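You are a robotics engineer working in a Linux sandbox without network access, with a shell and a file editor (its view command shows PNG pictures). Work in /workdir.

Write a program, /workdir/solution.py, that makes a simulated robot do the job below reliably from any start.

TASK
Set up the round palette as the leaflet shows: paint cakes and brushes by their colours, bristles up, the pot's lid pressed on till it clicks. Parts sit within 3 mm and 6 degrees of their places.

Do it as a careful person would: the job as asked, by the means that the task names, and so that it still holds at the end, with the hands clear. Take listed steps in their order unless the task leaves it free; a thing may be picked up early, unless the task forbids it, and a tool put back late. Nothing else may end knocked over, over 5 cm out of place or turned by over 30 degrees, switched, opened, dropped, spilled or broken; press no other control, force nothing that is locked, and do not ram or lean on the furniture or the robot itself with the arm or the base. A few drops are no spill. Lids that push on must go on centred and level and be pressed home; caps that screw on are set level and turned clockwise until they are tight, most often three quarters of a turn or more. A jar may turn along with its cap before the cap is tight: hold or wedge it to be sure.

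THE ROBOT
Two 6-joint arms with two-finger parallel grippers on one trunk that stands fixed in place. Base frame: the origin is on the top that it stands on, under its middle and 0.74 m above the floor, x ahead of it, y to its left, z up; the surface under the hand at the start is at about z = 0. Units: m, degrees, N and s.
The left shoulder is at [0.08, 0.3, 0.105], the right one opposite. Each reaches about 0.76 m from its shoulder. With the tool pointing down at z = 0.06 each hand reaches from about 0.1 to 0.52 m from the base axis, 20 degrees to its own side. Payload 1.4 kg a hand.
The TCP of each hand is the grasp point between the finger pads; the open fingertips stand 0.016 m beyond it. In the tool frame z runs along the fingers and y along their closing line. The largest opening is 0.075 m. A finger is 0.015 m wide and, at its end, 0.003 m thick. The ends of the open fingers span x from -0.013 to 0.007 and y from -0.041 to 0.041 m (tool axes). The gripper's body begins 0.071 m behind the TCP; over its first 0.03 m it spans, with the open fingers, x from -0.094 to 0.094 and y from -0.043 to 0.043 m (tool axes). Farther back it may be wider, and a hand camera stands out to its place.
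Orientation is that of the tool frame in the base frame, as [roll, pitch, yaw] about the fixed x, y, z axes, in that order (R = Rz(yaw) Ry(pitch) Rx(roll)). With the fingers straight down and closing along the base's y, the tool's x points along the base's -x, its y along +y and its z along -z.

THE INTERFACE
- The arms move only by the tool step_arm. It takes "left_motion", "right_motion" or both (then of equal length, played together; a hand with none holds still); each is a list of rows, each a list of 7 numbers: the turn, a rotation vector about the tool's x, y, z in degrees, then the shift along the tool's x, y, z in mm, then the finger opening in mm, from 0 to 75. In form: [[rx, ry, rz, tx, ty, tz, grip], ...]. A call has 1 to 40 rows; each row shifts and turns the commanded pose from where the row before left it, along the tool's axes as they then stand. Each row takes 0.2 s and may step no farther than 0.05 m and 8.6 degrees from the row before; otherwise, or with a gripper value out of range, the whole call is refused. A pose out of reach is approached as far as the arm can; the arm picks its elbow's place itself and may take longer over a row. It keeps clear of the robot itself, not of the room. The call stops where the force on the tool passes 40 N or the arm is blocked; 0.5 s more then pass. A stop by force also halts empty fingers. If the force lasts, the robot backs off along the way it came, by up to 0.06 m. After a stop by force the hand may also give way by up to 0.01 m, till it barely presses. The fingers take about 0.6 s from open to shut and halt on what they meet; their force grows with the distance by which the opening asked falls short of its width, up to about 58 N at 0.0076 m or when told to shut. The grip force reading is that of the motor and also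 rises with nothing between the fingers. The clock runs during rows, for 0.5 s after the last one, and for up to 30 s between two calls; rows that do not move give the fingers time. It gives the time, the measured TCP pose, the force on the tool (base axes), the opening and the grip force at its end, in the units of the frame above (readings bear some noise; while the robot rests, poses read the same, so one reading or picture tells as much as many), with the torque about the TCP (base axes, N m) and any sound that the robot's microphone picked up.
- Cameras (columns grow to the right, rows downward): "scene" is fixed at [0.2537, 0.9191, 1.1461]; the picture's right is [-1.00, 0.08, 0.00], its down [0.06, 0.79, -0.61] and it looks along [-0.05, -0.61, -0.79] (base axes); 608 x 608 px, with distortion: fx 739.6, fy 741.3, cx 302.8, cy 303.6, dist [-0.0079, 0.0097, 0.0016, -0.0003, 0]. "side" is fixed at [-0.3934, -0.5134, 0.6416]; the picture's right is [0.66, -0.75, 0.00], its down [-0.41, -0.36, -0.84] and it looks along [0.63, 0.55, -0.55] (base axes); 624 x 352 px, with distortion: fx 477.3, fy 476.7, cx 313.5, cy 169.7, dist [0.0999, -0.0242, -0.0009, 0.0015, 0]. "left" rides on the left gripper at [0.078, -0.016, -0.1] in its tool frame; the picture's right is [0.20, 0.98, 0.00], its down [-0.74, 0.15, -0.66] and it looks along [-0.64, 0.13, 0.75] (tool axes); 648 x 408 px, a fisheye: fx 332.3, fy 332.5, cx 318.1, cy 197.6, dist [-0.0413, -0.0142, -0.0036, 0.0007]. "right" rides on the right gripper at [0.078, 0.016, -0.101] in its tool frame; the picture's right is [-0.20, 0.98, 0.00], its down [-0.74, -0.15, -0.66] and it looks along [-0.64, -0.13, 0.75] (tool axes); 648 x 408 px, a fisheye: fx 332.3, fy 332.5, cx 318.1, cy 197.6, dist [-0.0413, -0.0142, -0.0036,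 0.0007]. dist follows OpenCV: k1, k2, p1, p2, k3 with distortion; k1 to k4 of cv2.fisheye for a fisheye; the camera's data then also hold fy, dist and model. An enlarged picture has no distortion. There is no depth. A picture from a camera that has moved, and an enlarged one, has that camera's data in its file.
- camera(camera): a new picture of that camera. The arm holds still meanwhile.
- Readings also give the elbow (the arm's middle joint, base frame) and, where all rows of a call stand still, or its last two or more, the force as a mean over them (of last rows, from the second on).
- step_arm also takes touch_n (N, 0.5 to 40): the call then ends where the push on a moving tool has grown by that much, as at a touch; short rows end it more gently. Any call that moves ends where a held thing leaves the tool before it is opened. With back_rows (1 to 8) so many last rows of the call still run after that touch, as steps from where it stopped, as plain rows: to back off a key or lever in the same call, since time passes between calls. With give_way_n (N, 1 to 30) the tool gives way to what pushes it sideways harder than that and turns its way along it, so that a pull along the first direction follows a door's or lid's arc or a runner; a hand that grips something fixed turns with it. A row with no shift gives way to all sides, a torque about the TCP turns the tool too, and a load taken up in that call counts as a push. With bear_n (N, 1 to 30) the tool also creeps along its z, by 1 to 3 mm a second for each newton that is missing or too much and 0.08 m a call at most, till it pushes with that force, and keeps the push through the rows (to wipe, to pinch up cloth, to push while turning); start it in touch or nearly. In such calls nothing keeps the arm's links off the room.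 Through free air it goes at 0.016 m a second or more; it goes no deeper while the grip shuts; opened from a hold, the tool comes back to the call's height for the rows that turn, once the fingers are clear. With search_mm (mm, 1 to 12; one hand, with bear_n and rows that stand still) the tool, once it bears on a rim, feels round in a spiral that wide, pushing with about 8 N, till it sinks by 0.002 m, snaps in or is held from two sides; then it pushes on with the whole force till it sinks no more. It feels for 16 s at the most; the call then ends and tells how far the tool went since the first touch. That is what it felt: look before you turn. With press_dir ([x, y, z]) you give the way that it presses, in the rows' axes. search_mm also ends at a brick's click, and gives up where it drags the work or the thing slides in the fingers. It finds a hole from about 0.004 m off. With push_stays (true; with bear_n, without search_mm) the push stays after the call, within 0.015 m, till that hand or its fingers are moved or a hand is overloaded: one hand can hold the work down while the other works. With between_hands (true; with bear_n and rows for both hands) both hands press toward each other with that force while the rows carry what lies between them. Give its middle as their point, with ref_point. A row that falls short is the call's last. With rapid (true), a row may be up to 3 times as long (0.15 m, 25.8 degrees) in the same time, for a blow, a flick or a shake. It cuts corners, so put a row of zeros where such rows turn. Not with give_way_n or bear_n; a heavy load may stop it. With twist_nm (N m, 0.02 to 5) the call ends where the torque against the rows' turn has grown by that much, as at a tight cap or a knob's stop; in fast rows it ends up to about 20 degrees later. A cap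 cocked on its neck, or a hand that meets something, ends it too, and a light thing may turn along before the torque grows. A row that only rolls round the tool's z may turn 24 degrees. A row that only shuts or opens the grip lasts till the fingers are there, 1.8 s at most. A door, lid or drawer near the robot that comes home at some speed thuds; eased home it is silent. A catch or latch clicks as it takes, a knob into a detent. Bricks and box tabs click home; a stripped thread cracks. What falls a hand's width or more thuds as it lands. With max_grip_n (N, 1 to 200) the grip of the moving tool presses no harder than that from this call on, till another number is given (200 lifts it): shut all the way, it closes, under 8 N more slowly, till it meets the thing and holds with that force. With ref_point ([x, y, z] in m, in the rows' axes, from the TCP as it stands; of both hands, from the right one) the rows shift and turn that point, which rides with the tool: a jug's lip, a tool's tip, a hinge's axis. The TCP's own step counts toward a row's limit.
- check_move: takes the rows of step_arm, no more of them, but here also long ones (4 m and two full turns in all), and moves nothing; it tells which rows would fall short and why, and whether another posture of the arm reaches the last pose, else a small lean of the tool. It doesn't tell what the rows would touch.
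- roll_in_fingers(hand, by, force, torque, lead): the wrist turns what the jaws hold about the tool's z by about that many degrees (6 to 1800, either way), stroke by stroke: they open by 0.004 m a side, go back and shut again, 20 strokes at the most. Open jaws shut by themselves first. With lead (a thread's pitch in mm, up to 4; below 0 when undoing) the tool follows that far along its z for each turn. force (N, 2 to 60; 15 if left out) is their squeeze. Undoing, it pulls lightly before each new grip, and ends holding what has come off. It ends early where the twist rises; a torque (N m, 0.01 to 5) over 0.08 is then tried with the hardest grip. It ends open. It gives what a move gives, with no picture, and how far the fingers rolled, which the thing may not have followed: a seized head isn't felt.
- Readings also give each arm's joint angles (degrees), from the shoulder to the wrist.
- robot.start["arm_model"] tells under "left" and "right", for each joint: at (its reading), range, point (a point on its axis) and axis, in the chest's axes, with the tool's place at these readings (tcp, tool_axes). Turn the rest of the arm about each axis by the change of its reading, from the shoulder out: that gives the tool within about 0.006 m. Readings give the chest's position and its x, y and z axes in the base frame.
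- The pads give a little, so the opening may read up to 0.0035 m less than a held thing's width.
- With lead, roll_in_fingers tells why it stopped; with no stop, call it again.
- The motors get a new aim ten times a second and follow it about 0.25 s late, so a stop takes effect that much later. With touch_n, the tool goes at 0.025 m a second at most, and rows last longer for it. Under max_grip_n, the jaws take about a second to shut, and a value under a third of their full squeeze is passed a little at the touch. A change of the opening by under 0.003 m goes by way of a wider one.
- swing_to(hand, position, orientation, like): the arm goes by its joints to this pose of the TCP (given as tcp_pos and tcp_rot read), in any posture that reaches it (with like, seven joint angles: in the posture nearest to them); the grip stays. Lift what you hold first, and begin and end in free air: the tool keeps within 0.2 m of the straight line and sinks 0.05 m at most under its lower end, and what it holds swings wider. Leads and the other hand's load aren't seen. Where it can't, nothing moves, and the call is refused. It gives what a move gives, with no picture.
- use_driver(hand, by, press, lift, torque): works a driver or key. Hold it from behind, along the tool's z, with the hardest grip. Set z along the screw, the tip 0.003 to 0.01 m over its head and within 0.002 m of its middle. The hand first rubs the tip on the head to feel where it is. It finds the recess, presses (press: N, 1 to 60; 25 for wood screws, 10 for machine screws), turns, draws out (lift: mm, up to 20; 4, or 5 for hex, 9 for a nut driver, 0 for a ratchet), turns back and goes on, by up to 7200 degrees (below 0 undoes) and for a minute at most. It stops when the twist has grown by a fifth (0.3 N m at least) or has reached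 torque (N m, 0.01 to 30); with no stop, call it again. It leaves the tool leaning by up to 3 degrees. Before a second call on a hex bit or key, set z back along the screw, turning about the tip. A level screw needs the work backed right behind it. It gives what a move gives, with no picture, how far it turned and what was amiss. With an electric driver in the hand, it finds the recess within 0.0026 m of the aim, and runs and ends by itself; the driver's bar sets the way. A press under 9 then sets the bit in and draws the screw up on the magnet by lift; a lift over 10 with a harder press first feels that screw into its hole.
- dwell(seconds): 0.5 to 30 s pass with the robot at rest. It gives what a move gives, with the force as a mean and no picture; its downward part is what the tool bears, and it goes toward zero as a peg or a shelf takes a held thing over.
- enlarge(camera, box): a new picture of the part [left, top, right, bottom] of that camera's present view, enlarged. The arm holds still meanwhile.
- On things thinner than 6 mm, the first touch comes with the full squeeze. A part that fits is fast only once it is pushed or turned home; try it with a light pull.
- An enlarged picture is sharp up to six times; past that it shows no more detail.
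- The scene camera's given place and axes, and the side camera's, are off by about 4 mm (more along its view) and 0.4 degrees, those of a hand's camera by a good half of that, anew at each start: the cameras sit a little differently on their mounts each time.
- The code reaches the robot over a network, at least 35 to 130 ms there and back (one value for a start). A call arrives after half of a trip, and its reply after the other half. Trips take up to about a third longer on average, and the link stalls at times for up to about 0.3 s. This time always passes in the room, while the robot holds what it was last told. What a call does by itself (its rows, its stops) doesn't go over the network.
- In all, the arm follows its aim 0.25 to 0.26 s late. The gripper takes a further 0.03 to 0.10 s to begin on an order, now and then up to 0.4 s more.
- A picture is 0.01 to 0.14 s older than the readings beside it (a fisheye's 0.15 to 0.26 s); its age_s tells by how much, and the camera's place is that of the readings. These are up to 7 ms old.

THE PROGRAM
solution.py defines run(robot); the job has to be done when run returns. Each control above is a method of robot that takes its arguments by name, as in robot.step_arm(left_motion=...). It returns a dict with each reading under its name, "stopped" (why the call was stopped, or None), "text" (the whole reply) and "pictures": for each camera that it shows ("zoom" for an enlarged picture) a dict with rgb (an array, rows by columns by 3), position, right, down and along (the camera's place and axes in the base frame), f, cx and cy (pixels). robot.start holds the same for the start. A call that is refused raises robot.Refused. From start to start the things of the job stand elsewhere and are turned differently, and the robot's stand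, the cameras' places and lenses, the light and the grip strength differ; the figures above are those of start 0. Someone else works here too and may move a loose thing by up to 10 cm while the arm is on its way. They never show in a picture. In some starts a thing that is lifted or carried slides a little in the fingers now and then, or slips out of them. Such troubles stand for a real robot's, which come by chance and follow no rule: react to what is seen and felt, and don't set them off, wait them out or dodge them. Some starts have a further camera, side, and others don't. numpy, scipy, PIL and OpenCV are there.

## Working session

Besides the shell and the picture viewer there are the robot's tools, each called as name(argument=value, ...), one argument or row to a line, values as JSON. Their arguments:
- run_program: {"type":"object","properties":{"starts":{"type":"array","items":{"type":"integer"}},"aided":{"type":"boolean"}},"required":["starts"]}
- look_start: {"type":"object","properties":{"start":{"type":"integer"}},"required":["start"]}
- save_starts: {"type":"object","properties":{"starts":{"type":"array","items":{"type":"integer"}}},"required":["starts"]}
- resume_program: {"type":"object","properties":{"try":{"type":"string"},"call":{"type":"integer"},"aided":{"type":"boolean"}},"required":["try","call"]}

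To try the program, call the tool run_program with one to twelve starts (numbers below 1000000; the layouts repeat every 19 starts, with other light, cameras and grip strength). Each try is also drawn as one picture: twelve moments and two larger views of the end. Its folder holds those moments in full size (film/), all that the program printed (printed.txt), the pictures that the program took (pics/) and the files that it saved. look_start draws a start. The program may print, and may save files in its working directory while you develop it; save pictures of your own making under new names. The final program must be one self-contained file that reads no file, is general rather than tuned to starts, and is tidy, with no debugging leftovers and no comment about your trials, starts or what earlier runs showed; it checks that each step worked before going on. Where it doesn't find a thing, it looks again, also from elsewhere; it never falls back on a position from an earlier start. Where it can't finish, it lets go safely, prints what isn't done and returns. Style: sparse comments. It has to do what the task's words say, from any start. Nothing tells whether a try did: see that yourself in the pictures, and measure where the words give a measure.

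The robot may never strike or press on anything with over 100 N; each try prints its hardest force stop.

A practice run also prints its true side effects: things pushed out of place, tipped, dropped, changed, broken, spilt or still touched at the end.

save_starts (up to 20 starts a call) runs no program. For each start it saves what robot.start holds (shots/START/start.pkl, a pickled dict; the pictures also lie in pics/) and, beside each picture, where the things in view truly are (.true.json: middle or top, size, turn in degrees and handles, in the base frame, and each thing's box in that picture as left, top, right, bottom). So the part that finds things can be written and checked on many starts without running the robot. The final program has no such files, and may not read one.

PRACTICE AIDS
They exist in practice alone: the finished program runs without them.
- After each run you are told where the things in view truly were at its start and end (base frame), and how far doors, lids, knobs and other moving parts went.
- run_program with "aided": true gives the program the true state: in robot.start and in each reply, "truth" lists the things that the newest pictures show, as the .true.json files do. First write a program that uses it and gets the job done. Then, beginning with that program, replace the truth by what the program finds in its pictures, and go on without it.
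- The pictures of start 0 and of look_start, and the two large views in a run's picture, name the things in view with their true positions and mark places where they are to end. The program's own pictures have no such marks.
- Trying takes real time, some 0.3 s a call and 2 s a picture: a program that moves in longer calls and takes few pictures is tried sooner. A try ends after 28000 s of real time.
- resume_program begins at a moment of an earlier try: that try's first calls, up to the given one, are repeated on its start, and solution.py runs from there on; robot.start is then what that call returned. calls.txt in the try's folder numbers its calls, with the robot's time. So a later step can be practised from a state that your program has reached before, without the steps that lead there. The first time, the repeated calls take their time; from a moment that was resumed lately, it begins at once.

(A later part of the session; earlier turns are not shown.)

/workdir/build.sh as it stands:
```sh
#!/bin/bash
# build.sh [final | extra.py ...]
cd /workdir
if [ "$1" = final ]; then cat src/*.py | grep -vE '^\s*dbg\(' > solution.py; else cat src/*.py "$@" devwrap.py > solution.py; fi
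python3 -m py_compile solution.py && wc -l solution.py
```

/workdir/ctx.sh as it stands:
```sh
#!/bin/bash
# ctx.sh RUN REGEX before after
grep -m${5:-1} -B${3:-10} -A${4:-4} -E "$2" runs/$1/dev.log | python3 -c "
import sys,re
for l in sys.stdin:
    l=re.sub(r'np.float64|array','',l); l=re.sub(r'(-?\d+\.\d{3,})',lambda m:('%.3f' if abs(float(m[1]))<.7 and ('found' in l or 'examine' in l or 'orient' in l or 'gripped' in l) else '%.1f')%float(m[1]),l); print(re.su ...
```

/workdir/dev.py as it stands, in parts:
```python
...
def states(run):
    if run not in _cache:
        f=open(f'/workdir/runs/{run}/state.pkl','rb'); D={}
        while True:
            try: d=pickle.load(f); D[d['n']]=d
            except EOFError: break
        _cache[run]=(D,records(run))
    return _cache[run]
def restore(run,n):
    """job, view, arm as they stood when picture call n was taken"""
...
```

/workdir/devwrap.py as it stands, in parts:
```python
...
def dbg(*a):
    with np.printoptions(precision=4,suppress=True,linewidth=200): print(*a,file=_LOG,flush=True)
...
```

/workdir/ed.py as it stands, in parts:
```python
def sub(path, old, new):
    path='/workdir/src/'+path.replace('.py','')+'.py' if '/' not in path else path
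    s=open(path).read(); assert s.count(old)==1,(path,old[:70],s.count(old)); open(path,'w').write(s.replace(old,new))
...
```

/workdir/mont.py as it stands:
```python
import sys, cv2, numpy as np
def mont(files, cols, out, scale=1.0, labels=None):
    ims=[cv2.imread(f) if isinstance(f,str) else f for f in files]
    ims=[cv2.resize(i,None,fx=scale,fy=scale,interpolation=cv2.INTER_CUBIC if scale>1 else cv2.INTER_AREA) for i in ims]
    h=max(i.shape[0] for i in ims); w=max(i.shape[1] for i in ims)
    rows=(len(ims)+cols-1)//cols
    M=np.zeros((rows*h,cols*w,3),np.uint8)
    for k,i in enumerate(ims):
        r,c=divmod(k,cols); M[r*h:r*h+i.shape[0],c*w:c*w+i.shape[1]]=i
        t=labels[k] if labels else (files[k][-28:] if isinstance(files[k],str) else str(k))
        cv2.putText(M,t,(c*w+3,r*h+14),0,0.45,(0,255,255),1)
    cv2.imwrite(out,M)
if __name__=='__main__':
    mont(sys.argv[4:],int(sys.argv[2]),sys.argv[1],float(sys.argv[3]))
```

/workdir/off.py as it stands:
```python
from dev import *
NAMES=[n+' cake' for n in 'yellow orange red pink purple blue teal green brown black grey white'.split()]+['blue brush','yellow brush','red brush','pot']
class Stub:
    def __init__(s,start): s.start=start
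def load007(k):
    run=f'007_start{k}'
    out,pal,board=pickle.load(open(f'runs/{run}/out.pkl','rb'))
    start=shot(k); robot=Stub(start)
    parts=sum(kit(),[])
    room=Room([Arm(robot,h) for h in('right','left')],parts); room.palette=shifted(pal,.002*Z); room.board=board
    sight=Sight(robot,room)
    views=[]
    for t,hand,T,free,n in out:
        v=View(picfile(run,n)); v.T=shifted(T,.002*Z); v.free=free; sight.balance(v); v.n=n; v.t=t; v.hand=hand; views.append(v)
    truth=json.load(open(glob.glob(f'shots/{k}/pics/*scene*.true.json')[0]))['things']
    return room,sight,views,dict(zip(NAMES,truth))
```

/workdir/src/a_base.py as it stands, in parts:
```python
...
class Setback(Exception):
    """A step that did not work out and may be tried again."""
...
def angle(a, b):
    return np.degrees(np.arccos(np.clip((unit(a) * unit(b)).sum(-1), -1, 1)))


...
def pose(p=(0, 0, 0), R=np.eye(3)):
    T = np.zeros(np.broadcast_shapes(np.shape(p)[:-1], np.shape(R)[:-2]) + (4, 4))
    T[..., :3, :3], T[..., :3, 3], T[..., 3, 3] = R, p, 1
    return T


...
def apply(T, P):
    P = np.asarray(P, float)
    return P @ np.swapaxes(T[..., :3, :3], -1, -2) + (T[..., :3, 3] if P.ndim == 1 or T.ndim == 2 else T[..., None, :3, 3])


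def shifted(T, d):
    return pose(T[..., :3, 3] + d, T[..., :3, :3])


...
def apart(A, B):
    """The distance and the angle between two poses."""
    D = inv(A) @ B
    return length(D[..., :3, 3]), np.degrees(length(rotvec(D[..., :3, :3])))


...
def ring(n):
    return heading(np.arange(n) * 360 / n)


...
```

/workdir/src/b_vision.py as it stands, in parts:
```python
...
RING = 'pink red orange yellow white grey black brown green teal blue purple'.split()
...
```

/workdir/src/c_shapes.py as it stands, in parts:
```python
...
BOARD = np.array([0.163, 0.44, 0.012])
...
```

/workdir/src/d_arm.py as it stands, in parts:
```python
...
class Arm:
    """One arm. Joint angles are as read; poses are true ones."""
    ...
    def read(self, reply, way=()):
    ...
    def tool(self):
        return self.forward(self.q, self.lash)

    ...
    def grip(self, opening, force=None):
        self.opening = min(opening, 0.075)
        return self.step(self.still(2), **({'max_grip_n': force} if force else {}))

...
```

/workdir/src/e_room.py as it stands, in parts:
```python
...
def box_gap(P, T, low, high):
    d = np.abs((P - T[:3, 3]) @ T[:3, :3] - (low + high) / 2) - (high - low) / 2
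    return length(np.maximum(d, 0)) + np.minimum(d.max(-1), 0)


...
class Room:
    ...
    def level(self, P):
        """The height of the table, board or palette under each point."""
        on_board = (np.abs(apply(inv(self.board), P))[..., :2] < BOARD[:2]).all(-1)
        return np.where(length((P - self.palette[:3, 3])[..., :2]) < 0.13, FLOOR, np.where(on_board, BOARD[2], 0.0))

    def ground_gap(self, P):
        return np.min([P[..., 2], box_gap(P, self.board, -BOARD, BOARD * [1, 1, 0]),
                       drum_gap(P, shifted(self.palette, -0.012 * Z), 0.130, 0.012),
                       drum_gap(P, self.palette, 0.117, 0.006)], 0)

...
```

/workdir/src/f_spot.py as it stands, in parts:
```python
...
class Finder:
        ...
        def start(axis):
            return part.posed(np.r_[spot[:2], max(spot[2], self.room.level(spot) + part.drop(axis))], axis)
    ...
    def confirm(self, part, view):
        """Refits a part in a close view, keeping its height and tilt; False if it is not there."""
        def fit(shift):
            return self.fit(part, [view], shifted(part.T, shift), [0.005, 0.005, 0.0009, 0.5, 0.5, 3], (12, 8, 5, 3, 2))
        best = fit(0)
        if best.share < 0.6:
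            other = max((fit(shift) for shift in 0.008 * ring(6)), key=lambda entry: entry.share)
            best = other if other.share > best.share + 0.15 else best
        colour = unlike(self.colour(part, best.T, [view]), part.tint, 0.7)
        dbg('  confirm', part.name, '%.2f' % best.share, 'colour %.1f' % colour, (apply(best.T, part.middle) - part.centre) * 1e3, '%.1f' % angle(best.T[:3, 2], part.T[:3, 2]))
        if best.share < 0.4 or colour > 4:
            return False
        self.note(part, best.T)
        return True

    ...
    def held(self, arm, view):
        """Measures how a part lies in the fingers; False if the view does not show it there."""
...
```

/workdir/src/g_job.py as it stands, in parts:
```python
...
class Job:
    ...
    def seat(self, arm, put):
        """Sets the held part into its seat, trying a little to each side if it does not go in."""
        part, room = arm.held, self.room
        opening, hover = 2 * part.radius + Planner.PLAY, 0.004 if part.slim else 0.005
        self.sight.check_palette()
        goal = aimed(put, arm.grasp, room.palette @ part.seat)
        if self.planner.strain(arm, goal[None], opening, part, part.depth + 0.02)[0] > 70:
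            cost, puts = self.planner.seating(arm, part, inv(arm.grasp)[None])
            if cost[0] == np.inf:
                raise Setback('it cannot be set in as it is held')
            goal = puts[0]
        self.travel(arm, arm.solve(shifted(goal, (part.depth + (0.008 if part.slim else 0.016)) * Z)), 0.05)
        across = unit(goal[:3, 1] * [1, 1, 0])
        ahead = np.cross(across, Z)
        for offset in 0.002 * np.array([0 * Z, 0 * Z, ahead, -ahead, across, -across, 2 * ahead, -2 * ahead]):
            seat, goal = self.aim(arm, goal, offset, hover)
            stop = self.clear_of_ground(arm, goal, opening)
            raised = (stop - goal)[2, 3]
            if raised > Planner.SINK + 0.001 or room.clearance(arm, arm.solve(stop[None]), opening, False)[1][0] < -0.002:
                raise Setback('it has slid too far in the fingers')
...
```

View /workdir/v/a.png

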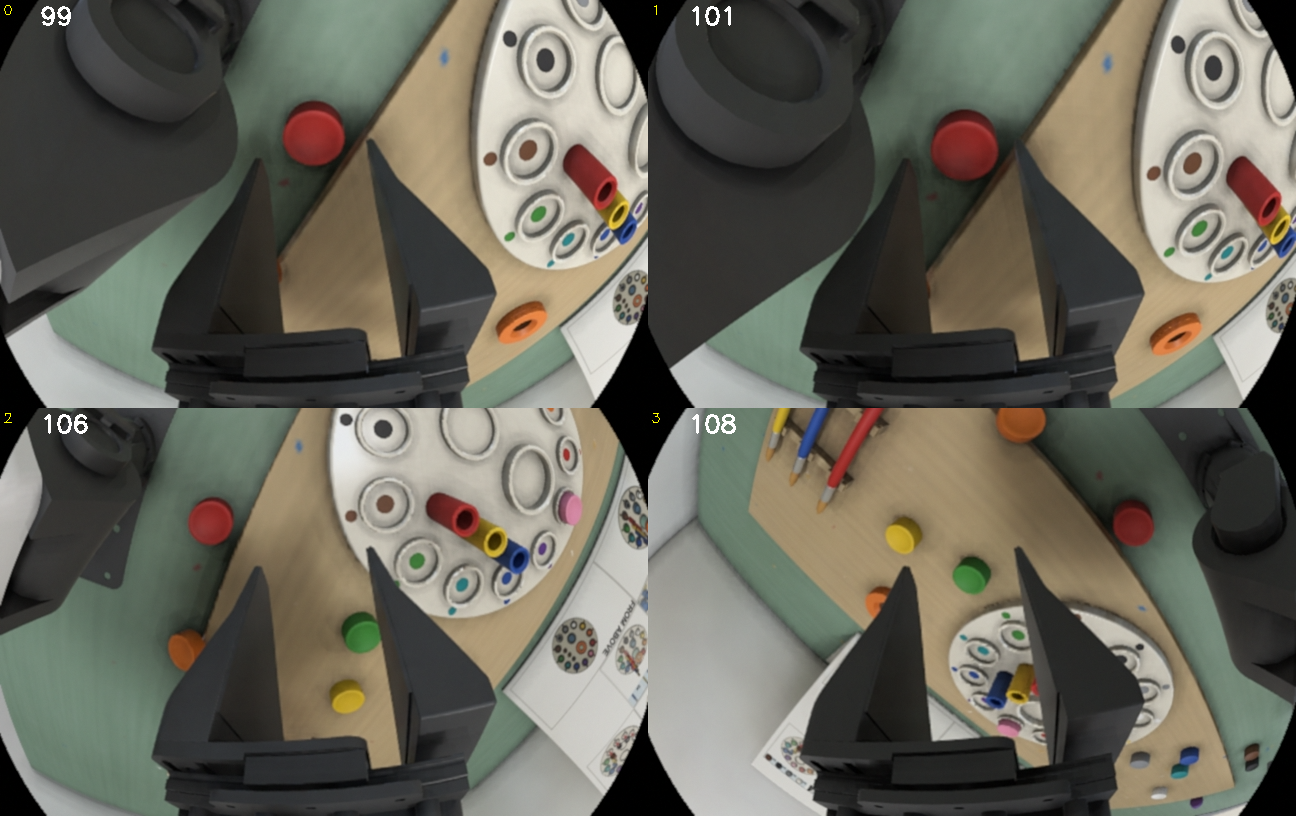

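```bash
cd /workdir && ./ctx.sh 014_start42 "cannot be set" 9 16 1; echo; ./ctx.sh 014_start48 "cannot be set" 9 12 1; cat world.py
```

```text
===== pot call 436 cost 25 ('left', True, 0.1, ([-36., 23., 91., 63., -5., 94.]), ([-60., 40., 61., 74., -4., 109.]))
 confirm pot 0.82 colour 0.5 [-0.1 -0.2 -0.3] 0.1
 confirm pot 0.74 colour 0.8 [-0.2 -0.1 0.1] 0.2
 lower 15.6 [-0.3 0.2 16.4] [0.3 -1. 0.4]
 lower 7.4 [-1.0 0.3 5.8] [-0.2 0. -0.3]
 lower -0.0 [0.4 0.2 1.2] [-0.1 -0.4 1.7]
 gripped 0.049 [0.155 -0.151 -0.150] [1.1 -1. 0.1]
 held 0.78 [0.7 1.0 -0.6 -0.1 0.3 -0.0] 0.0
 check palette 0.84 114 [-0.0 0.0 0.0]
SETBACK pot it cannot be set in as it is held call 449
 held 0.72 [0.7 -1.2 0.7 0.1 0.2 0.0] 0.0
 lower 11.2 [-0.9 0.6 10.3] [1.6 -0.2 0.2]
 lower -0.0 [0.2 0.0 1.6 ] [0.7 1. 0.3]
found pot (([0.364, 0.185 , 0.040]), 'tilt 0') ['0.62'] 1
===== pot call 458 cost 27 ('left', True, 0.1, ([-7., 15., 104., 60., 13., -88.]), ([-44., 40., 64., 71., 13., -105.]))
 confirm pot 0.79 colour 0.5 [0.9 -0.3 -0.2] 0.0
 confirm pot 0.77 colour 0.4 [0.0 -0.2 -0.2] 0.0
 lower 16.3 [-0.4 -0.9 15.3] [1.6 -0.3 -0.1]
 lower 6.3 [0.6 -0.5 7.0 ] [-0.9 -0.2 0.8]
 lower -0.0 [-0.9 1.2 -0.3] [0.4 -0.5 0.8]
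 gripped 0.049 [0.594 0.053 -1.1] [-0.1 -0.2 -0.9]
 held 0.80 [-0.1 -0.6 -0.0 0.0 -0.2 0.0] 0.0
 check palette 0.84 114 [0.0 0.0 -0.0]
 held 0.76 [-0.1 -0.1 0.0 0.1 -0.1 0.0] 0.0
 palette 0.99 127 [0.2 0.2 -0.4 0.0 0.0 -0.1]
 off [0.5 3.8 28.6] call 473

 examine yellow brush 0.85 colour 0.5 [0.278 -0.489 0.028 ] 90.0
===== yellow brush call 462 cost 76 ('right', True, 0.0, ([-28., 27., 97., 72., 17., -26.]), ([3., -14., 152., -4., -62., -37.]))
 confirm yellow brush 0.91 colour 0.4 [-1.2 -0.1 0.3] 0.3
 confirm yellow brush 0.93 colour 0.3 [-0.4 0.1 0.4] 0.2
 lower 7.5 [0.4 0.5 6.5 ] [-1.8 0.2 0.7]
 lower -0.0 [-1.0 -0.2 -0.1] [-1. -0.3 0.7]
 gripped 0.011 [-0.7 -0.188 -0.252] [0.2 0.1 0.4]
 held 0.93 [-0.2 0.1 0.0 -0.0 -0.0 0.0] 0.0
 check palette 0.96 254 [-0.0 -0.0 -0.0]
SETBACK yellow brush it cannot be set in as it is held call 473
 held 0.88 [-0.6 0.4 0.5 0.0 -0.2 -0.0] 0.0
 lower 12.8 [0.3 0.8 13.4] [-0.6 0.4 -0.3]
 lower 4.4 [0.3 0.5 4.2] [0.6 -0.2 -0.6]
 lower -0.0 [-0.0 0.3 -0.5] [0. -0.2 2.1]
unfound yellow brush (([0.380, -0.366, 0.006 ]), 'tilt 90') ['0.27', '0.34', '0.17'] 1
unfound yellow brush (([0.390, -0.320, 0.009]), 'tilt 72') ['0.08'] 1
unfound yellow brush (([0.385, -0.319, 0.018]), 'tilt 90') ['0.58', '-0.06'] 1
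found yellow brush (([0.387 , -0.318, 0.018]), 'tilt 90') ['0.70', '0.60'] 1
 examine yellow brush 0.63 colour 0.2 [0.387 -0.319 0.018] 90.0
===== yellow brush call 492 cost 28 ('right', True, 0.0, ([13., 28., 100., 66., 19., -66.]), ([51., -22., 155., -5., 46., 24.]))
 confirm yellow brush 0.76 colour 0.1 [-0.4 -0.9 0.2] 0.4
 confirm yellow brush 0.76 colour 0.2 [-0.2 -0.6 0.3] 0.2
import sys; sys.path.insert(0,'/workdir')
from off import *
def world(k):
    robot=Stub(shot(k)); parts=sum(kit(),[])
    room=Room([Arm(robot,h) for h in('right','left')],parts)
    room.palette=pose([.315,.008+OY[k],FLOOR]); room.board=pose([.333,.008+OY[k],.012])
    truth=json.load(open(glob.glob(f'shots/{k}/pics/*scene*.true.json')[0]))['things']
    tr=dict(zip(NAMES,truth))
    for p in parts:
        t=tr.get(p.name)
        if t is None or t['name'].split()[-1]!=p.name.split()[-1]: continue
        c=np.array(t['centre'])
        if p.slim: p.T=p.posed(c-.0225*X,X); continue
        ax=Z
        if t['tilt']:
            out=-X if c[0]<.2 else Y
            ax=unit(Z*np.cos(np.radians(t['tilt']))+out*np.sin(np.radians(t['tilt'])))
        p.T=p.posed(c,ax)
    for a in room.arms: a.q=a.rest=room.TUCKED+np.eye(6)[0]*60*SIDE[a.hand]
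    return room
if __name__=='__main__':
  for k in map(int,sys.argv[1:]):
    room=world(k); pl=Planner(room)
    for p in room.parts:
        if p.T is None: continue
        t=time.time(); P=pl.plan(p); t=time.time()-t
        if P.cost<35: pass
        elif np.isfinite(P.cost):
            print(k,'%-13s'%p.name,(p.centre*1e3).round(),'tilt %2d'%angle(p.T[:3,2],Z),P.arm.hand,'' if P.final else 'STAGE %s'%(P.put[:3,3]*1e3).round(),'op %d'%(P.opening*1e3),'cost %3d'%P.cost,'pick tilt %2d put tilt %2d'%(angle(P.pick[:3,2],-Z),angle(P.put[:3,2],-Z)),P.arm.solve(P.pick).round(),P.arm.solve(P.put).round(),'%.1fs'%t)
        else: print(k,'%-13s'%p.name,(p.centre*1e3).round(),'tilt %2d'%angle(p.T[:3,2],Z),'NONE')
        p.T=room.palette@p.seat
```

```bash
cd /workdir && cat ed.py && python3 - <<'E'
from ed import *
sub('f_spot','''        """Refits a part in a close view, keeping its height and tilt; False if it is not there."""
        def fit(shift):
            return self.fit(part, [view], shifted(part.T, shift), [0.005, 0.005, 0.0009, 0.5, 0.5, 3], (12, 8, 5, 3, 2))
        best = fit(0)
        if best.share < 0.6:
            other = max((fit(shift) for shift in 0.008 * ring(6)), key=lambda entry: entry.share)
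''','''        """Refits a part in a close view, keeping its height and tilt unless it rather stands; False if it is not there."""
        def fit(T):
            return self.fit(part, [view], T, [0.005, 0.005, 0.0009, 0.5, 0.5, 3], (12, 8, 5, 3, 2))
        best = fit(part.T)
        if best.share < 0.6:
            starts = list(shifted(part.T, 0.008 * ring(6)))
            if not part.slim and angle(part.T[:3, 2], Z) < 45:
                starts.append(pose([*apply(best.T, part.middle)[:2], self.room.level(part.centre)]))
            other = max(map(fit, starts), key=lambda entry: entry.share)
''')
sub('e_room','''box_gap(P, self.board, -BOARD, BOARD * [1, 1, 0]),''','''box_gap(P, self.board, -wider, wider * [1, 1, 0]),''')
sub('e_room','''    def ground_gap(self, P):
''','''    def ground_gap(self, P):
        wider = BOARD + [0.003, 0.003, 0]
''')
sub('g_job','''            if cost[0] == np.inf:
                raise Setback('it cannot be set in as it is held')
            goal = puts[0]
''','''            shift, turn = apart(goal, put)
            if cost[0] < np.inf:
                goal = puts[0]
            elif shift > 0.003 or turn > 2:
                raise Setback('it cannot be set in as it is held')
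''')
E
cat > t23.py <<'E'
from dev import *
import re
for run in sorted(os.listdir('runs')):
    if run[:3] not in('012','014'): continue
    log=open(f'runs/{run}/dev.log').read().split('\n'); D,L=states(run); call=None
    for i,l in enumerate(log):
        m=re.match(r'===== (.*) call (\d+)',l)
        if m: name,call,j=m[1],int(m[2]),i
        m=re.match(r'  confirm ([a-z ]+) (0\.\d+)',l)
        if m and 0.3<float(m[2])<0.6 and i==j+1:
            n=min(k for k in D if k>call); job,v,arm=restore(run,n); p=job.by[name]
            print(run,n,l[:60],'prior',p.centre,angle(p.T[:3,2],Z)); job.finder.confirm(p,v)
E
python3 t23.py; (time python3 world.py $(seq 0 9)) > v/w3.txt 2>&1 & python3 world.py $(seq 10 18) > v/w4.txt; wait; cat v/w3.txt v/w4.txt | grep -v brush | cut -c1-110
```

```text
def sub(path, old, new):
    path='/workdir/src/'+path.replace('.py','')+'.py' if '/' not in path else path
    s=open(path).read(); assert s.count(old)==1,(path,old[:70],s.count(old)); open(path,'w').write(s.replace(old,new))
def block(path, start, end, new):
    """replace from start marker up to (not including) end marker; end None = EOF"""
    path='/workdir/src/'+path.replace('.py','')+'.py' if '/' not in path else path
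    s=open(path).read(); assert s.count(start)==1,(path,start,s.count(start)); a=s.index(start); b=len(s) if end is None else s.index(end,a+1)
    open(path,'w').write(s[:a]+new+s[b:])
012_start23 82   confirm pink cake 0.56 colour 0.7 [-0.2819 -0.0797  0.2645 prior [0.147 0.337 0.014] 85.03551095098408
  confirm pink cake 0.56 colour 0.7 [-0.282 -0.08   0.265] 0.4
012_start26 154   confirm orange cake 0.55 colour 0.4 [3.1461 0.0168 0.4812] prior [ 0.102 -0.54   0.006] 11.653184696588115
  confirm orange cake 0.90 colour 0.4 [ 2.172 -0.43   2.151] 11.7
014_start33 80   confirm pink cake 0.46 colour 0.4 [3.4829 8.1275 0.2024] 0 prior [0.138 0.207 0.004] 13.0191162229659
  confirm pink cake 0.91 colour 0.3 [ 0.274 -0.021  5.485] 12.7
0 pink cake     [164. 434.  16.] tilt 46 left  op 44 cost  43 pick tilt 28 put tilt 17 [ 69. -31. 149.  50.  2
0 black cake    [132. 371.   8.] tilt  0 left  op 44 cost  55 pick tilt 11 put tilt 11 [ 17. -19. 147.  62.  -
0 brown cake    [161. 257.  14.] tilt 34 left STAGE [211. 479.  31.] op 44 cost 109 pick tilt 19 put tilt 29 [
1 pink cake     [250. 279.   8.] tilt  0 left STAGE [224. -31.  36.] op 44 cost  45 pick tilt  0 put tilt  0 [
1 blue cake     [162.  30.  15.] tilt 37 right  op 44 cost  56 pick tilt  7 put tilt 29 [ 70.  19. 102.  56.  
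1 purple cake   [280. 207.  20.] tilt  0 left STAGE [202. -13.  36.] op 44 cost  42 pick tilt  0 put tilt  0 [
2 purple cake   [289. 222.  20.] tilt  0 left STAGE [234.  59.  36.] op 44 cost  43 pick tilt  0 put tilt  0 [
3 black cake    [161. 348.  14.] tilt 34 left STAGE [212. 478.  32.] op 44 cost 139 pick tilt 32 put tilt 29 [
4 pink cake     [154. 338.  15.] tilt 90 left STAGE [220.  77.  37.] op 44 cost 363 pick tilt 26 put tilt 29 [
4 teal cake     [328. 162.  20.] tilt  0 right  op 44 cost  40 pick tilt 23 put tilt 23 [60. 48. 57. 50. -0. -
4 purple cake   [247. 285.  20.] tilt  0 left STAGE [202.  87.  36.] op 44 cost  45 pick tilt  0 put tilt  0 [
4 black cake    [149. 264.   8.] tilt  0 left  op 44 cost  48 pick tilt  5 put tilt  5 [ -6. -23. 147.  61.   
5 pink cake     [223. 226.  20.] tilt  0 right  op 44 cost  44 pick tilt 23 put tilt 23 [73. 54. 46. 55.  1.  
5 orange cake   [ 153. -436.   15.] tilt 90 right STAGE [ 110. -522.   22.] op 44 cost 108 pick tilt 36 put ti
5 purple cake   [282. 234.  20.] tilt  0 left STAGE [202. -13.  36.] op 44 cost  43 pick tilt  0 put tilt  0 [
6 teal cake     [320. 167.  20.] tilt  0 right  op 44 cost  40 pick tilt 23 put tilt 23 [62. 49. 56. 51.  5. 1
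6 purple cake   [307. 345.  20.] tilt  0 left  op 44 cost  45 pick tilt 23 put tilt 24 [ 17.  -9. 134.  42.  2
6 black cake    [131. 247.   8.] tilt  0 left  op 44 cost  48 pick tilt 17 put tilt 17 [-12. -11. 144.  64.   
6 brown cake    [148. 196.   8.] tilt  0 left  op 44 cost  42 pick tilt 11 put tilt 11 [-32.  -8. 139.  59.   
7 orange cake   [ 163. -308.   15.] tilt 38 right STAGE [ 112. -532.   32.] op 44 cost 168 pick tilt 34 put ti
7 purple cake   [249. 381.   8.] tilt  0 left  op 44 cost  45 pick tilt 23 put tilt 24 [ 14. -15. 140.  48. -2
8 red cake      [ 149. -319.    8.] tilt  0 right  op 44 cost  73 pick tilt 17 put tilt 17 [-31.  -9. 143.  64
8 orange cake   [ 162. -423.   15.] tilt 36 right  op 44 cost  35 pick tilt 24 put tilt 11 [-59. -37. 152.  51
8 purple cake   [264. 265.  15.] tilt 90 left STAGE [225.  84.  29.] op 44 cost  90 pick tilt 36 put tilt 42 [
9 orange cake   [ 160. -182.   14.] tilt 32 left  op 44 cost  39 pick tilt 14 put tilt 17 [-79.  47.  58.  68.

real	1m39.781s
user	1m37.424s
sys	0m1.261s
10 purple cake   [270. 332.  20.] tilt  0 left  op 44 cost  45 pick tilt 24 put tilt 24 [ 17. -17. 139.  48.  
11 pink cake     [177. 265.   8.] tilt  0 left STAGE [234. -11.  36.] op 44 cost  53 pick tilt  0 put tilt  0 
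11 purple cake   [277. 266.  15.] tilt 90 left STAGE [205. -26.  29.] op 44 cost  93 pick tilt 36 put tilt 42 
12 purple cake   [326. 368.   8.] tilt  0 left  op 44 cost  45 pick tilt 23 put tilt 24 [  8.  -2. 130.  40. -
13 pink cake     [231. 259.  14.] tilt 34 left STAGE [221.  -9.  36.] op 44 cost  57 pick tilt 21 put tilt 11 
13 red cake      [ 161. -390.   14.] tilt 32 right STAGE [ 111. -532.   30.] op 44 cost  95 pick tilt 14 put t
13 purple cake   [295. 258.  14.] tilt 36 left STAGE [249.  61.  36.] op 44 cost  56 pick tilt 17 put tilt 17 
14 pink cake     [132. 205.   8.] tilt  0 right  op 44 cost  47 pick tilt 23 put tilt 23 [ 79.  45.  64.  51. 
14 purple cake   [318. 232.  20.] tilt  0 left STAGE [202. -43.  36.] op 44 cost  45 pick tilt  0 put tilt  0 
14 black cake    [156. 114.  15.] tilt 90 left STAGE [204. 120.  33.] op 44 cost 102 pick tilt 42 put tilt 29 
15 pink cake     [163. 190.  15.] tilt 39 right  op 44 cost  50 pick tilt 16 put tilt 23 [79. 48. 57. 67. 15. 
15 purple cake   [308. 219.  20.] tilt  0 left STAGE [254.  -1.  36.] op 44 cost  44 pick tilt  0 put tilt  0 
16 orange cake   [ 151. -347.    8.] tilt  0 right  op 39 cost  71 pick tilt 11 put tilt 11 [  1. -19. 147.  6
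16 purple cake   [418. 316.  20.] tilt  0 left  op 44 cost  45 pick tilt 23 put tilt 24 [  4.   9. 116.  31.  
17 pink cake     [162. 266.  15.] tilt 37 left STAGE [222.  88.  43.] op 44 cost 127 pick tilt 22 put tilt 29 
17 red cake      [ 142. -310.    8.] tilt  0 right  op 39 cost  66 pick tilt 17 put tilt 17 [-30. -12. 145.  6
17 purple cake   [266. 359.  14.] tilt 34 left  op 44 cost  37 pick tilt  3 put tilt 29 [ 30.  -3. 130.  54.  
17 brown cake    [133. 181.   8.] tilt  0 right  op 44 cost  35 pick tilt 17 put tilt 17 [ 80.  44.  65.  56. 
18 purple cake   [330. 319.  20.] tilt  0 left  op 44 cost  45 pick tilt 23 put tilt 24 [ -2.  -6. 131.  39. -
```

```bash
cd /workdir && cp -r src /tmp/srcnew && cp old/s014/e_room.py src/e_room.py && (python3 world.py 0 3 4 5 7 > v/w1.txt & python3 world.py 8 13 14 16 17 > v/w2.txt; wait); cp /tmp/srcnew/e_room.py src/; rm -r /tmp/srcnew; python3 - <<'E'
import re
def rd(*fs):
    d={}
    for f in fs:
        for l in open(f):
            m=re.match(r'(\d+) (\w+ \w+).*cost +(\d+)',l)
            if m: d[m[1],m[2]]=(int(m[3]),'STAGE' in l)
    return d
a,b=rd('v/w1.txt','v/w2.txt'),rd('v/w3.txt','v/w4.txt')
for k in a:
    if k in b and abs(a[k][0]-b[k][0])>3: print(k,a[k],b[k])
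E
```

```text
('4', 'black cake') (39, False) (48, False)
('8', 'red cake') (59, False) (73, False)
('16', 'orange cake') (62, False) (71, False)
('17', 'red cake') (54, False) (66, False)
```

```bash
cd /workdir && cat > inj.py <<'E'


# ---- development only: let go of some parts on the way, to practise recovery ----
CAP=1500
_follow=Arm.follow; _inj={}
def _follow2(s,way,pace=1.0):
    if not _inj:
        rng=np.random.default_rng(int(np.asarray(s.robot.start['pictures']['scene']['rgb'],np.int64).sum())%100000)
        names=[n+' cake' for n in rng.choice(RING,2,replace=False)]+list(rng.choice(['dish','pot','lid'],2,replace=False))+[rng.choice(['blue','yellow','red'])+' brush']
        _inj.update({str(n):rng.uniform(.1,1) for n in names}); _inj['']=0; dbg('INJECT PLAN',_inj)
    if s.held is not None and pace==0.7 and _inj.get(s.held.name):
        k=max(1,int(len(way)*_inj[s.held.name])); _inj[s.held.name]=0
        _follow(s,way[:k],pace); dbg('INJECT DROP',s.held.name,'at',apply(s.tool@s.grasp,s.held.middle),'call',REC.n)
        s.grip(2*s.held.radius+.012); s.grip(0); dbg('  width',s.width)
        raise Setback('injected drop')
    return _follow(s,way,pace)
Arm.follow=_follow2
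E
./build.sh inj.py
```

```text
2236 solution.py
```

run_program(
  starts=[0,3,9,12,15,18,21,25],
  aided=true,
)

```text
start 0: the program ran to its end; ended at 1391 s after 762 calls; force stops 0; side effects: none; picture: runs/015_start0/film.png
truly, at the start (base frame, m): paint cake middle [0.3, -0.258, 0.02], turned 51.0 degrees; paint cake middle [0.154, -0.194, 0.008], turned -7.0 degrees; paint cake middle [0.226, -0.178, 0.02], turned -90.0 degrees; paint cake middle [0.164, 0.434, 0.016], turned 141.0 degrees; paint cake middle [0.281, 0.48, 0.008], turned -66.0 degrees; paint cake middle [0.244, 0.225, 0.02], turned 76.0 degrees; paint cake middle [0.294, 0.263, 0.02], turned -90.0 degrees; paint cake middle [0.327, -0.158, 0.02], turned -55.0 degrees; paint cake middle [0.161, 0.257, 0.014], turned 134.0 degrees; paint cake middle [0.132, 0.371, 0.008], turned 119.0 degrees; paint cake middle [0.294, 0.214, 0.02], turned 104.0 degrees; paint cake middle [0.274, 0.353, 0.02], turned -161.0 degrees; round brush middle [0.287, -0.352, 0.028], turned -90.0 degrees; round brush middle [0.287, -0.398, 0.028], turned -90.0 degrees; round brush middle [0.287, -0.306, 0.028], turned -90.0 degrees; rinsing pot middle [0.433, 0.26, 0.04], turned 26.0 degrees
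truly, at the end (base frame, m): paint cake middle [0.292, 0.102, 0.032], turned 111.0 degrees; paint cake middle [0.342, 0.103, 0.032], turned -58.0 degrees; paint cake middle [0.387, 0.077, 0.032], turned 140.0 degrees; paint cake middle [0.412, 0.033, 0.032], turned 175.0 degrees; paint cake middle [0.411, -0.017, 0.032], turned -166.0 degrees; paint cake middle [0.386, -0.061, 0.032], turned -171.0 degrees; paint cake middle [0.343, -0.087, 0.032], turned 100.0 degrees; paint cake middle [0.291, -0.086, 0.032], turned -56.0 degrees; paint cake middle [0.248, -0.061, 0.032], turned 169.0 degrees; paint cake middle [0.222, -0.018, 0.032], turned -122.0 degrees; paint cake middle [0.222, 0.034, 0.032], turned 73.0 degrees; paint cake middle [0.247, 0.078, 0.032], turned 9.0 degrees; round brush middle [0.349, -0.044, 0.099], turned -17.0 degrees; round brush middle [0.317, -0.044, 0.099], turned -29.0 degrees; round brush middle [0.284, -0.044, 0.099], turned -81.0 degrees; rinsing pot middle [0.348, 0.022, 0.052], turned 58.0 degrees
pink cake: injected drop
blue cake: injected drop
dish: it has been moved
dish: injected drop
pot: injected drop
yellow brush: injected drop
The palette is set up.
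calls 762 t 1390.9 real 1658 cpu 156

start 3: the program ran to its end; ended at 2953 s after 1212 calls; force stops 0; side effects: none; picture: runs/015_start3/film.png
truly, at the start (base frame, m): paint cake middle [0.305, -0.227, 0.02], turned 102.0 degrees; paint cake middle [0.183, -0.264, 0.02], turned 71.0 degrees; paint cake middle [0.138, -0.169, 0.008], turned 35.0 degrees; paint cake middle [0.192, 0.414, 0.02], turned -80.0 degrees; paint cake middle [0.277, 0.458, 0.015], turned -55.0 degrees; paint cake middle [0.226, 0.194, 0.02], turned -90.0 degrees; paint cake middle [0.294, 0.263, 0.02], turned -90.0 degrees; paint cake middle [0.297, -0.177, 0.02], turned -90.0 degrees; paint cake middle [0.245, 0.279, 0.02], turned 30.0 degrees; paint cake middle [0.161, 0.348, 0.014], turned 134.0 degrees; paint cake middle [0.296, 0.195, 0.02], turned -90.0 degrees; paint cake middle [0.333, 0.348, 0.02], turned -174.0 degrees; round brush middle [0.287, -0.352, 0.028], turned -90.0 degrees; round brush middle [0.287, -0.398, 0.028], turned -90.0 degrees; round brush middle [0.287, -0.306, 0.028], turned -90.0 degrees; rinsing pot middle [0.396, 0.247, 0.04], turned 126.0 degrees
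truly, at the end (base frame, m): paint cake middle [0.292, 0.103, 0.032], turned 2.0 degrees; paint cake middle [0.342, 0.102, 0.032], turned 164.0 degrees; paint cake middle [0.386, 0.077, 0.032], turned 55.0 degrees; paint cake middle [0.412, 0.033, 0.032], turned 60.0 degrees; paint cake middle [0.411, -0.018, 0.032], turned 118.0 degrees; paint cake middle [0.387, -0.061, 0.032], turned -120.0 degrees; paint cake middle [0.342, -0.086, 0.032], turned -150.0 degrees; paint cake middle [0.291, -0.086, 0.032], turned -90.0 degrees; paint cake middle [0.248, -0.062, 0.032], turned -171.0 degrees; paint cake middle [0.545, 0.817, 0.015], turned -136.0 degrees; paint cake middle [0.222, 0.034, 0.032], turned -101.0 degrees; paint cake middle [0.248, 0.077, 0.032], turned -54.0 degrees; round brush middle [0.35, -0.044, 0.099], turned -66.0 degrees; round brush middle [0.318, -0.044, 0.099], turned -72.0 degrees; round brush middle [0.284, -0.044, 0.099], turned -78.0 degrees; rinsing pot middle [0.349, 0.021, 0.052], turned -18.0 degrees
orange cake: injected drop
black cake: injected drop
black cake: it is nowhere to be seen
black cake: it is not where it was
black cake: it is nowhere to be seen
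black cake: it is nowhere to be seen
black cake: it is nowhere to be seen
black cake: it is nowhere to be seen
black cake: it is nowhere to be seen
black cake: it is nowhere to be seen
black cake: it is nowhere to be seen
black cake: it is not where it was
black cake: it is nowhere to be seen
black cake: it is nowhere to be seen
black cake: it is not where it was
black cake: it is nowhere to be seen
black cake: it is nowhere to be seen
black cake: it is nowhere to be seen
black cake: it is nowhere to be seen
black cake: it is nowhere to be seen
black cake: it is nowhere to be seen
dish: injected drop
dish: stopped in row 3 (left hand): the held thing left the tool; the commanded pose is now the measured one
pot: injected drop
blue brush: injected drop
Not done: black cake
calls 1212 t 2953.3 real 3481 cpu 775

start 9: the program ran to its end; ended at 1572 s after 859 calls; force stops 0; side effects: none; picture: runs/015_start9/film.png
truly, at the start (base frame, m): paint cake middle [0.307, -0.126, 0.02], turned -30.0 degrees; paint cake middle [0.16, -0.182, 0.014], turned -92.0 degrees; paint cake middle [0.163, -0.105, 0.015], turned 146.0 degrees; paint cake middle [0.204, 0.475, 0.02], turned -71.0 degrees; paint cake middle [0.373, 0.445, 0.02], turned 21.0 degrees; paint cake middle [0.24, 0.291, 0.02], turned 8.0 degrees; paint cake middle [0.294, 0.363, 0.02], turned -90.0 degrees; paint cake middle [0.297, -0.077, 0.02], turned -90.0 degrees; paint cake middle [0.206, 0.342, 0.02], turned 76.0 degrees; paint cake middle [0.161, 0.425, 0.014], turned 102.0 degrees; paint cake middle [0.296, 0.295, 0.02], turned -90.0 degrees; paint cake middle [0.314, 0.427, 0.02], turned 127.0 degrees; round brush middle [0.287, -0.252, 0.028], turned -90.0 degrees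; round brush middle [0.287, -0.298, 0.028], turned -90.0 degrees; round brush middle [0.287, -0.206, 0.028], turned -90.0 degrees; rinsing pot middle [0.471, 0.318, 0.04], turned 77.0 degrees
truly, at the end (base frame, m): paint cake middle [0.291, 0.203, 0.032], turned 40.0 degrees; paint cake middle [0.342, 0.203, 0.032], turned -150.0 degrees; paint cake middle [0.386, 0.177, 0.032], turned -126.0 degrees; paint cake middle [0.411, 0.133, 0.032], turned -101.0 degrees; paint cake middle [0.411, 0.083, 0.032], turned -99.0 degrees; paint cake middle [0.386, 0.039, 0.032], turned -2.0 degrees; paint cake middle [0.342, 0.014, 0.032], turned 71.0 degrees; paint cake middle [0.291, 0.014, 0.032], turned 122.0 degrees; paint cake middle [0.248, 0.039, 0.032], turned -144.0 degrees; paint cake middle [0.222, 0.083, 0.032], turned -8.0 degrees; paint cake middle [0.223, 0.134, 0.032], turned 120.0 degrees; paint cake middle [0.248, 0.177, 0.032], turned 39.0 degrees; round brush middle [0.348, 0.056, 0.099], turned 162.0 degrees; round brush middle [0.317, 0.056, 0.099], turned -72.0 degrees; round brush middle [0.284, 0.056, 0.099], turned -68.0 degrees; rinsing pot middle [0.348, 0.121, 0.052], turned -155.0 degrees
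orange cake: no clear way
teal cake: injected drop
white cake: injected drop
pot: injected drop
lid: injected drop
blue brush: injected drop
The palette is set up.
calls 859 t 1571.9 real 1965 cpu 175

start 12: the program ran to its end; ended at 1592 s after 792 calls; force stops 0; side effects: none; picture: runs/015_start12/film.png
truly, at the start (base frame, m): paint cake middle [0.307, -0.328, 0.02], turned -71.0 degrees; paint cake middle [0.211, -0.343, 0.02], turned -21.0 degrees; paint cake middle [0.142, -0.243, 0.008], turned 15.0 degrees; paint cake middle [0.252, 0.308, 0.02], turned 160.0 degrees; paint cake middle [0.326, 0.368, 0.008], turned 1.0 degrees; paint cake middle [0.177, 0.109, 0.02], turned 146.0 degrees; paint cake middle [0.335, 0.134, 0.02], turned -144.0 degrees; paint cake middle [0.297, -0.277, 0.02], turned -90.0 degrees; paint cake middle [0.229, 0.16, 0.02], turned -90.0 degrees; paint cake middle [0.191, 0.225, 0.02], turned 164.0 degrees; paint cake middle [0.273, 0.088, 0.02], turned -176.0 degrees; paint cake middle [0.324, 0.228, 0.02], turned 165.0 degrees; round brush middle [0.287, -0.452, 0.028], turned -90.0 degrees; round brush middle [0.287, -0.498, 0.028], turned -90.0 degrees; round brush middle [0.287, -0.406, 0.028], turned -90.0 degrees; rinsing pot middle [0.477, 0.095, 0.04], turned -164.0 degrees
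truly, at the end (base frame, m): paint cake middle [0.292, 0.003, 0.032], turned 159.0 degrees; paint cake middle [0.342, 0.002, 0.032], turned -158.0 degrees; paint cake middle [0.386, -0.022, 0.032], turned 175.0 degrees; paint cake middle [0.412, -0.066, 0.032], turned -100.0 degrees; paint cake middle [0.412, -0.117, 0.032], turned -138.0 degrees; paint cake middle [0.386, -0.161, 0.032], turned -35.0 degrees; paint cake middle [0.343, -0.186, 0.032], turned -154.0 degrees; paint cake middle [0.291, -0.186, 0.032], turned -130.0 degrees; paint cake middle [0.248, -0.161, 0.032], turned 30.0 degrees; paint cake middle [0.223, -0.117, 0.032], turned -25.0 degrees; paint cake middle [0.222, -0.067, 0.032], turned 0.0 degrees; paint cake middle [0.248, -0.023, 0.032], turned -54.0 degrees; round brush middle [0.349, -0.145, 0.099], turned -20.0 degrees; round brush middle [0.317, -0.144, 0.099], turned -13.0 degrees; round brush middle [0.284, -0.144, 0.099], turned -95.0 degrees; rinsing pot middle [0.35, -0.078, 0.052], turned 177.0 degrees
red cake: the hand would meet the arm's base
blue cake: injected drop
blue cake: it is nowhere to be seen
grey cake: injected drop
dish: injected drop
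lid: injected drop
red brush: injected drop
The palette is set up.
calls 792 t 1591.5 real 1815 cpu 138

start 15: the program ran to its end; ended at 1287 s after 678 calls; force stops 0; side effects: none; picture: runs/015_start15/film.png
truly, at the start (base frame, m): paint cake middle [0.295, -0.443, 0.02], turned -90.0 degrees; paint cake middle [0.229, -0.443, 0.02], turned -90.0 degrees; paint cake middle [0.226, -0.378, 0.02], turned -90.0 degrees; paint cake middle [0.163, 0.19, 0.015], turned 129.0 degrees; paint cake middle [0.308, 0.219, 0.02], turned 56.0 degrees; paint cake middle [0.189, -0.028, 0.02], turned 35.0 degrees; paint cake middle [0.245, 0.054, 0.02], turned 126.0 degrees; paint cake middle [0.344, -0.42, 0.02], turned -94.0 degrees; paint cake middle [0.178, 0.043, 0.02], turned 7.0 degrees; paint cake middle [0.182, 0.091, 0.02], turned 15.0 degrees; paint cake middle [0.339, -0.001, 0.02], turned 98.0 degrees; paint cake middle [0.254, 0.135, 0.02], turned -95.0 degrees; round brush middle [0.287, -0.552, 0.028], turned -90.0 degrees; round brush middle [0.287, -0.598, 0.028], turned -90.0 degrees; round brush middle [0.287, -0.506, 0.028], turned -90.0 degrees; rinsing pot middle [0.381, 0.058, 0.04], turned -173.0 degrees
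truly, at the end (base frame, m): paint cake middle [0.292, -0.097, 0.032], turned -20.0 degrees; paint cake middle [0.343, -0.097, 0.032], turned 111.0 degrees; paint cake middle [0.386, -0.123, 0.032], turned 90.0 degrees; paint cake middle [0.412, -0.167, 0.032], turned 65.0 degrees; paint cake middle [0.412, -0.218, 0.032], turned 126.0 degrees; paint cake middle [0.386, -0.262, 0.032], turned 65.0 degrees; paint cake middle [0.343, -0.286, 0.032], turned -120.0 degrees; paint cake middle [0.292, -0.287, 0.032], turned 106.0 degrees; paint cake middle [0.247, -0.261, 0.032], turned -33.0 degrees; paint cake middle [0.222, -0.218, 0.032], turned -5.0 degrees; paint cake middle [0.222, -0.166, 0.032], turned 66.0 degrees; paint cake middle [0.248, -0.122, 0.032], turned 56.0 degrees; round brush middle [0.348, -0.244, 0.099], turned -17.0 degrees; round brush middle [0.317, -0.245, 0.099], turned -18.0 degrees; round brush middle [0.285, -0.244, 0.099], turned 176.0 degrees; rinsing pot middle [0.349, -0.177, 0.052], turned 175.0 degrees
orange cake: injected drop
teal cake: it has been moved
grey cake: injected drop
pot: injected drop
lid: injected drop
red brush: injected drop
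The palette is set up.
calls 678 t 1287.3 real 1516 cpu 132

start 18: the program ran to its end; ended at 1143 s after 629 calls; force stops 0; side effects: none; picture: runs/015_start18/film.png
truly, at the start (base frame, m): paint cake middle [0.295, -0.343, 0.02], turned -90.0 degrees; paint cake middle [0.241, -0.325, 0.02], turned 145.0 degrees; paint cake middle [0.238, -0.264, 0.02], turned 138.0 degrees; paint cake middle [0.179, 0.26, 0.02], turned 9.0 degrees; paint cake middle [0.33, 0.319, 0.02], turned -159.0 degrees; paint cake middle [0.226, 0.094, 0.02], turned -90.0 degrees; paint cake middle [0.293, 0.14, 0.02], turned 165.0 degrees; paint cake middle [0.317, -0.255, 0.02], turned -8.0 degrees; paint cake middle [0.152, 0.12, 0.008], turned 179.0 degrees; paint cake middle [0.183, 0.187, 0.02], turned 175.0 degrees; paint cake middle [0.319, 0.073, 0.02], turned 131.0 degrees; paint cake middle [0.297, 0.228, 0.02], turned -90.0 degrees; round brush middle [0.287, -0.452, 0.028], turned -90.0 degrees; round brush middle [0.287, -0.498, 0.028], turned -90.0 degrees; round brush middle [0.287, -0.406, 0.028], turned -90.0 degrees; rinsing pot middle [0.406, 0.171, 0.04], turned 154.0 degrees
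truly, at the end (base frame, m): paint cake middle [0.292, 0.003, 0.032], turned -20.0 degrees; paint cake middle [0.342, 0.002, 0.032], turned -145.0 degrees; paint cake middle [0.387, -0.022, 0.032], turned -152.0 degrees; paint cake middle [0.411, -0.067, 0.032], turned 178.0 degrees; paint cake middle [0.412, -0.117, 0.032], turned -169.0 degrees; paint cake middle [0.386, -0.161, 0.032], turned 99.0 degrees; paint cake middle [0.342, -0.186, 0.032], turned -178.0 degrees; paint cake middle [0.292, -0.186, 0.032], turned 2.0 degrees; paint cake middle [0.247, -0.161, 0.032], turned 139.0 degrees; paint cake middle [0.222, -0.117, 0.032], turned -5.0 degrees; paint cake middle [0.222, -0.066, 0.032], turned -70.0 degrees; paint cake middle [0.248, -0.023, 0.032], turned 50.0 degrees; round brush middle [0.349, -0.144, 0.099], turned 160.0 degrees; round brush middle [0.317, -0.144, 0.099], turned -13.0 degrees; round brush middle [0.284, -0.144, 0.099], turned -100.0 degrees; rinsing pot middle [0.35, -0.078, 0.052], turned 115.0 degrees
orange cake: injected drop
teal cake: injected drop
dish: injected drop
pot: injected drop
blue brush: injected drop
The palette is set up.
calls 629 t 1143.0 real 1414 cpu 93

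start 21: the program ran to its end; ended at 3415 s after 1299 calls; force stops 0; side effects: none; picture: runs/015_start21/film.png
truly, at the start (base frame, m): paint cake middle [0.295, -0.443, 0.02], turned -90.0 degrees; paint cake middle [0.161, -0.445, 0.014], turned 75.0 degrees; paint cake middle [0.243, -0.426, 0.02], turned -105.0 degrees; paint cake middle [0.209, 0.179, 0.02], turned 88.0 degrees; paint cake middle [0.289, 0.222, 0.02], turned -149.0 degrees; paint cake middle [0.126, -0.044, 0.008], turned -154.0 degrees; paint cake middle [0.313, 0.065, 0.02], turned 170.0 degrees; paint cake middle [0.341, -0.425, 0.02], turned -177.0 degrees; paint cake middle [0.141, 0.054, 0.008], turned -59.0 degrees; paint cake middle [0.178, 0.121, 0.02], turned -178.0 degrees; paint cake middle [0.272, -0.016, 0.02], turned -96.0 degrees; paint cake middle [0.307, 0.116, 0.02], turned -73.0 degrees; round brush middle [0.287, -0.552, 0.028], turned -90.0 degrees; round brush middle [0.287, -0.598, 0.028], turned -90.0 degrees; round brush middle [0.287, -0.506, 0.028], turned -90.0 degrees; rinsing pot middle [0.377, 0.039, 0.04], turned 29.0 degrees
truly, at the end (base frame, m): paint cake middle [0.291, -0.098, 0.032], turned -111.0 degrees; paint cake middle [0.342, -0.097, 0.032], turned -155.0 degrees; paint cake middle [0.386, -0.123, 0.032], turned 5.0 degrees; paint cake middle [0.412, -0.167, 0.032], turned 44.0 degrees; paint cake middle [0.411, -0.217, 0.032], turned 180.0 degrees; paint cake middle [0.386, -0.261, 0.032], turned 166.0 degrees; paint cake middle [0.342, -0.286, 0.032], turned -41.0 degrees; paint cake middle [0.292, -0.286, 0.032], turned 23.0 degrees; paint cake middle [0.222, -0.167, 0.032], turned 174.0 degrees; paint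 cake middle [0.248, -0.123, 0.032], turned -113.0 degrees; round brush middle [0.349, -0.244, 0.099], turned -28.0 degrees; round brush middle [0.317, -0.244, 0.099], turned 147.0 degrees; round brush middle [0.285, -0.244, 0.099], turned -120.0 degrees; rinsing pot middle [0.349, -0.178, 0.052], turned -44.0 degrees; mixing dish middle [0.276, -0.178, 0.033], turned -4.0 degrees; funnel lid middle [0.345, -0.182, 0.084], turned 128.0 degrees
pink cake: injected drop
brown cake: injected drop
pot: injected drop
lid: injected drop
lid: it is nowhere to be seen
lid: it is nowhere to be seen
lid: it is nowhere to be seen
lid: it is nowhere to be seen
lid: it is nowhere to be seen
lid: it is nowhere to be seen
pot: it is not where it was
pot: it is nowhere to be seen
pot: it is not where it was
pot: it is not where it was
pot: it is nowhere to be seen
pot: it is nowhere to be seen
pot: it is nowhere to be seen
pot: it is not where it was
pot: it is nowhere to be seen
pot: it is nowhere to be seen
pot: it is nowhere to be seen
pot: it is nowhere to be seen
pot: it is nowhere to be seen
pot: it is not where it was
pot: it is nowhere to be seen
pot: it is nowhere to be seen
pot: it is nowhere to be seen
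pot: it is nowhere to be seen
yellow brush: injected drop
Not done: pot, lid
calls 1299 t 3415.2 real 4183 cpu 1015

start 25: the program ran to its end; ended at 1253 s after 673 calls; force stops 0; side effects: none; picture: runs/015_start25/film.png
truly, at the start (base frame, m): paint cake middle [0.295, -0.343, 0.02], turned -90.0 degrees; paint cake middle [0.229, -0.343, 0.02], turned -90.0 degrees; paint cake middle [0.2, -0.295, 0.02], turned 72.0 degrees; paint cake middle [0.208, 0.271, 0.02], turned -128.0 degrees; paint cake middle [0.307, 0.345, 0.02], turned -137.0 degrees; paint cake middle [0.128, 0.067, 0.008], turned -98.0 degrees; paint cake middle [0.32, 0.167, 0.02], turned -141.0 degrees; paint cake middle [0.345, -0.313, 0.02], turned 2.0 degrees; paint cake middle [0.148, 0.196, 0.008], turned -92.0 degrees; paint cake middle [0.131, 0.247, 0.008], turned -101.0 degrees; paint cake middle [0.296, 0.095, 0.02], turned -90.0 degrees; paint cake middle [0.297, 0.228, 0.02], turned -90.0 degrees; round brush middle [0.287, -0.452, 0.028], turned -90.0 degrees; round brush middle [0.287, -0.498, 0.028], turned -90.0 degrees; round brush middle [0.287, -0.406, 0.028], turned -90.0 degrees; rinsing pot middle [0.378, 0.083, 0.04], turned -101.0 degrees
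truly, at the end (base frame, m): paint cake middle [0.292, 0.002, 0.032], turned 10.0 degrees; paint cake middle [0.343, 0.002, 0.032], turned 141.0 degrees; paint cake middle [0.386, -0.022, 0.032], turned 162.0 degrees; paint cake middle [0.412, -0.067, 0.032], turned 162.0 degrees; paint cake middle [0.412, -0.118, 0.032], turned 127.0 degrees; paint cake middle [0.386, -0.161, 0.032], turned -79.0 degrees; paint cake middle [0.343, -0.187, 0.032], turned -111.0 degrees; paint cake middle [0.292, -0.186, 0.032], turned -168.0 degrees; paint cake middle [0.247, -0.161, 0.032], turned -22.0 degrees; paint cake middle [0.223, -0.117, 0.032], turned 69.0 degrees; paint cake middle [0.223, -0.066, 0.032], turned 173.0 degrees; paint cake middle [0.248, -0.023, 0.032], turned 70.0 degrees; round brush middle [0.349, -0.144, 0.099], turned 123.0 degrees; round brush middle [0.317, -0.144, 0.099], turned -7.0 degrees; round brush middle [0.285, -0.144, 0.099], turned -99.0 degrees; rinsing pot middle [0.349, -0.077, 0.052], turned 121.0 degrees
red cake: injected drop
purple cake: injected drop
grey cake: it has been moved
dish: injected drop
pot: injected drop
blue brush: injected drop
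The palette is set up.
calls 673 t 1253.1 real 1505 cpu 119
```

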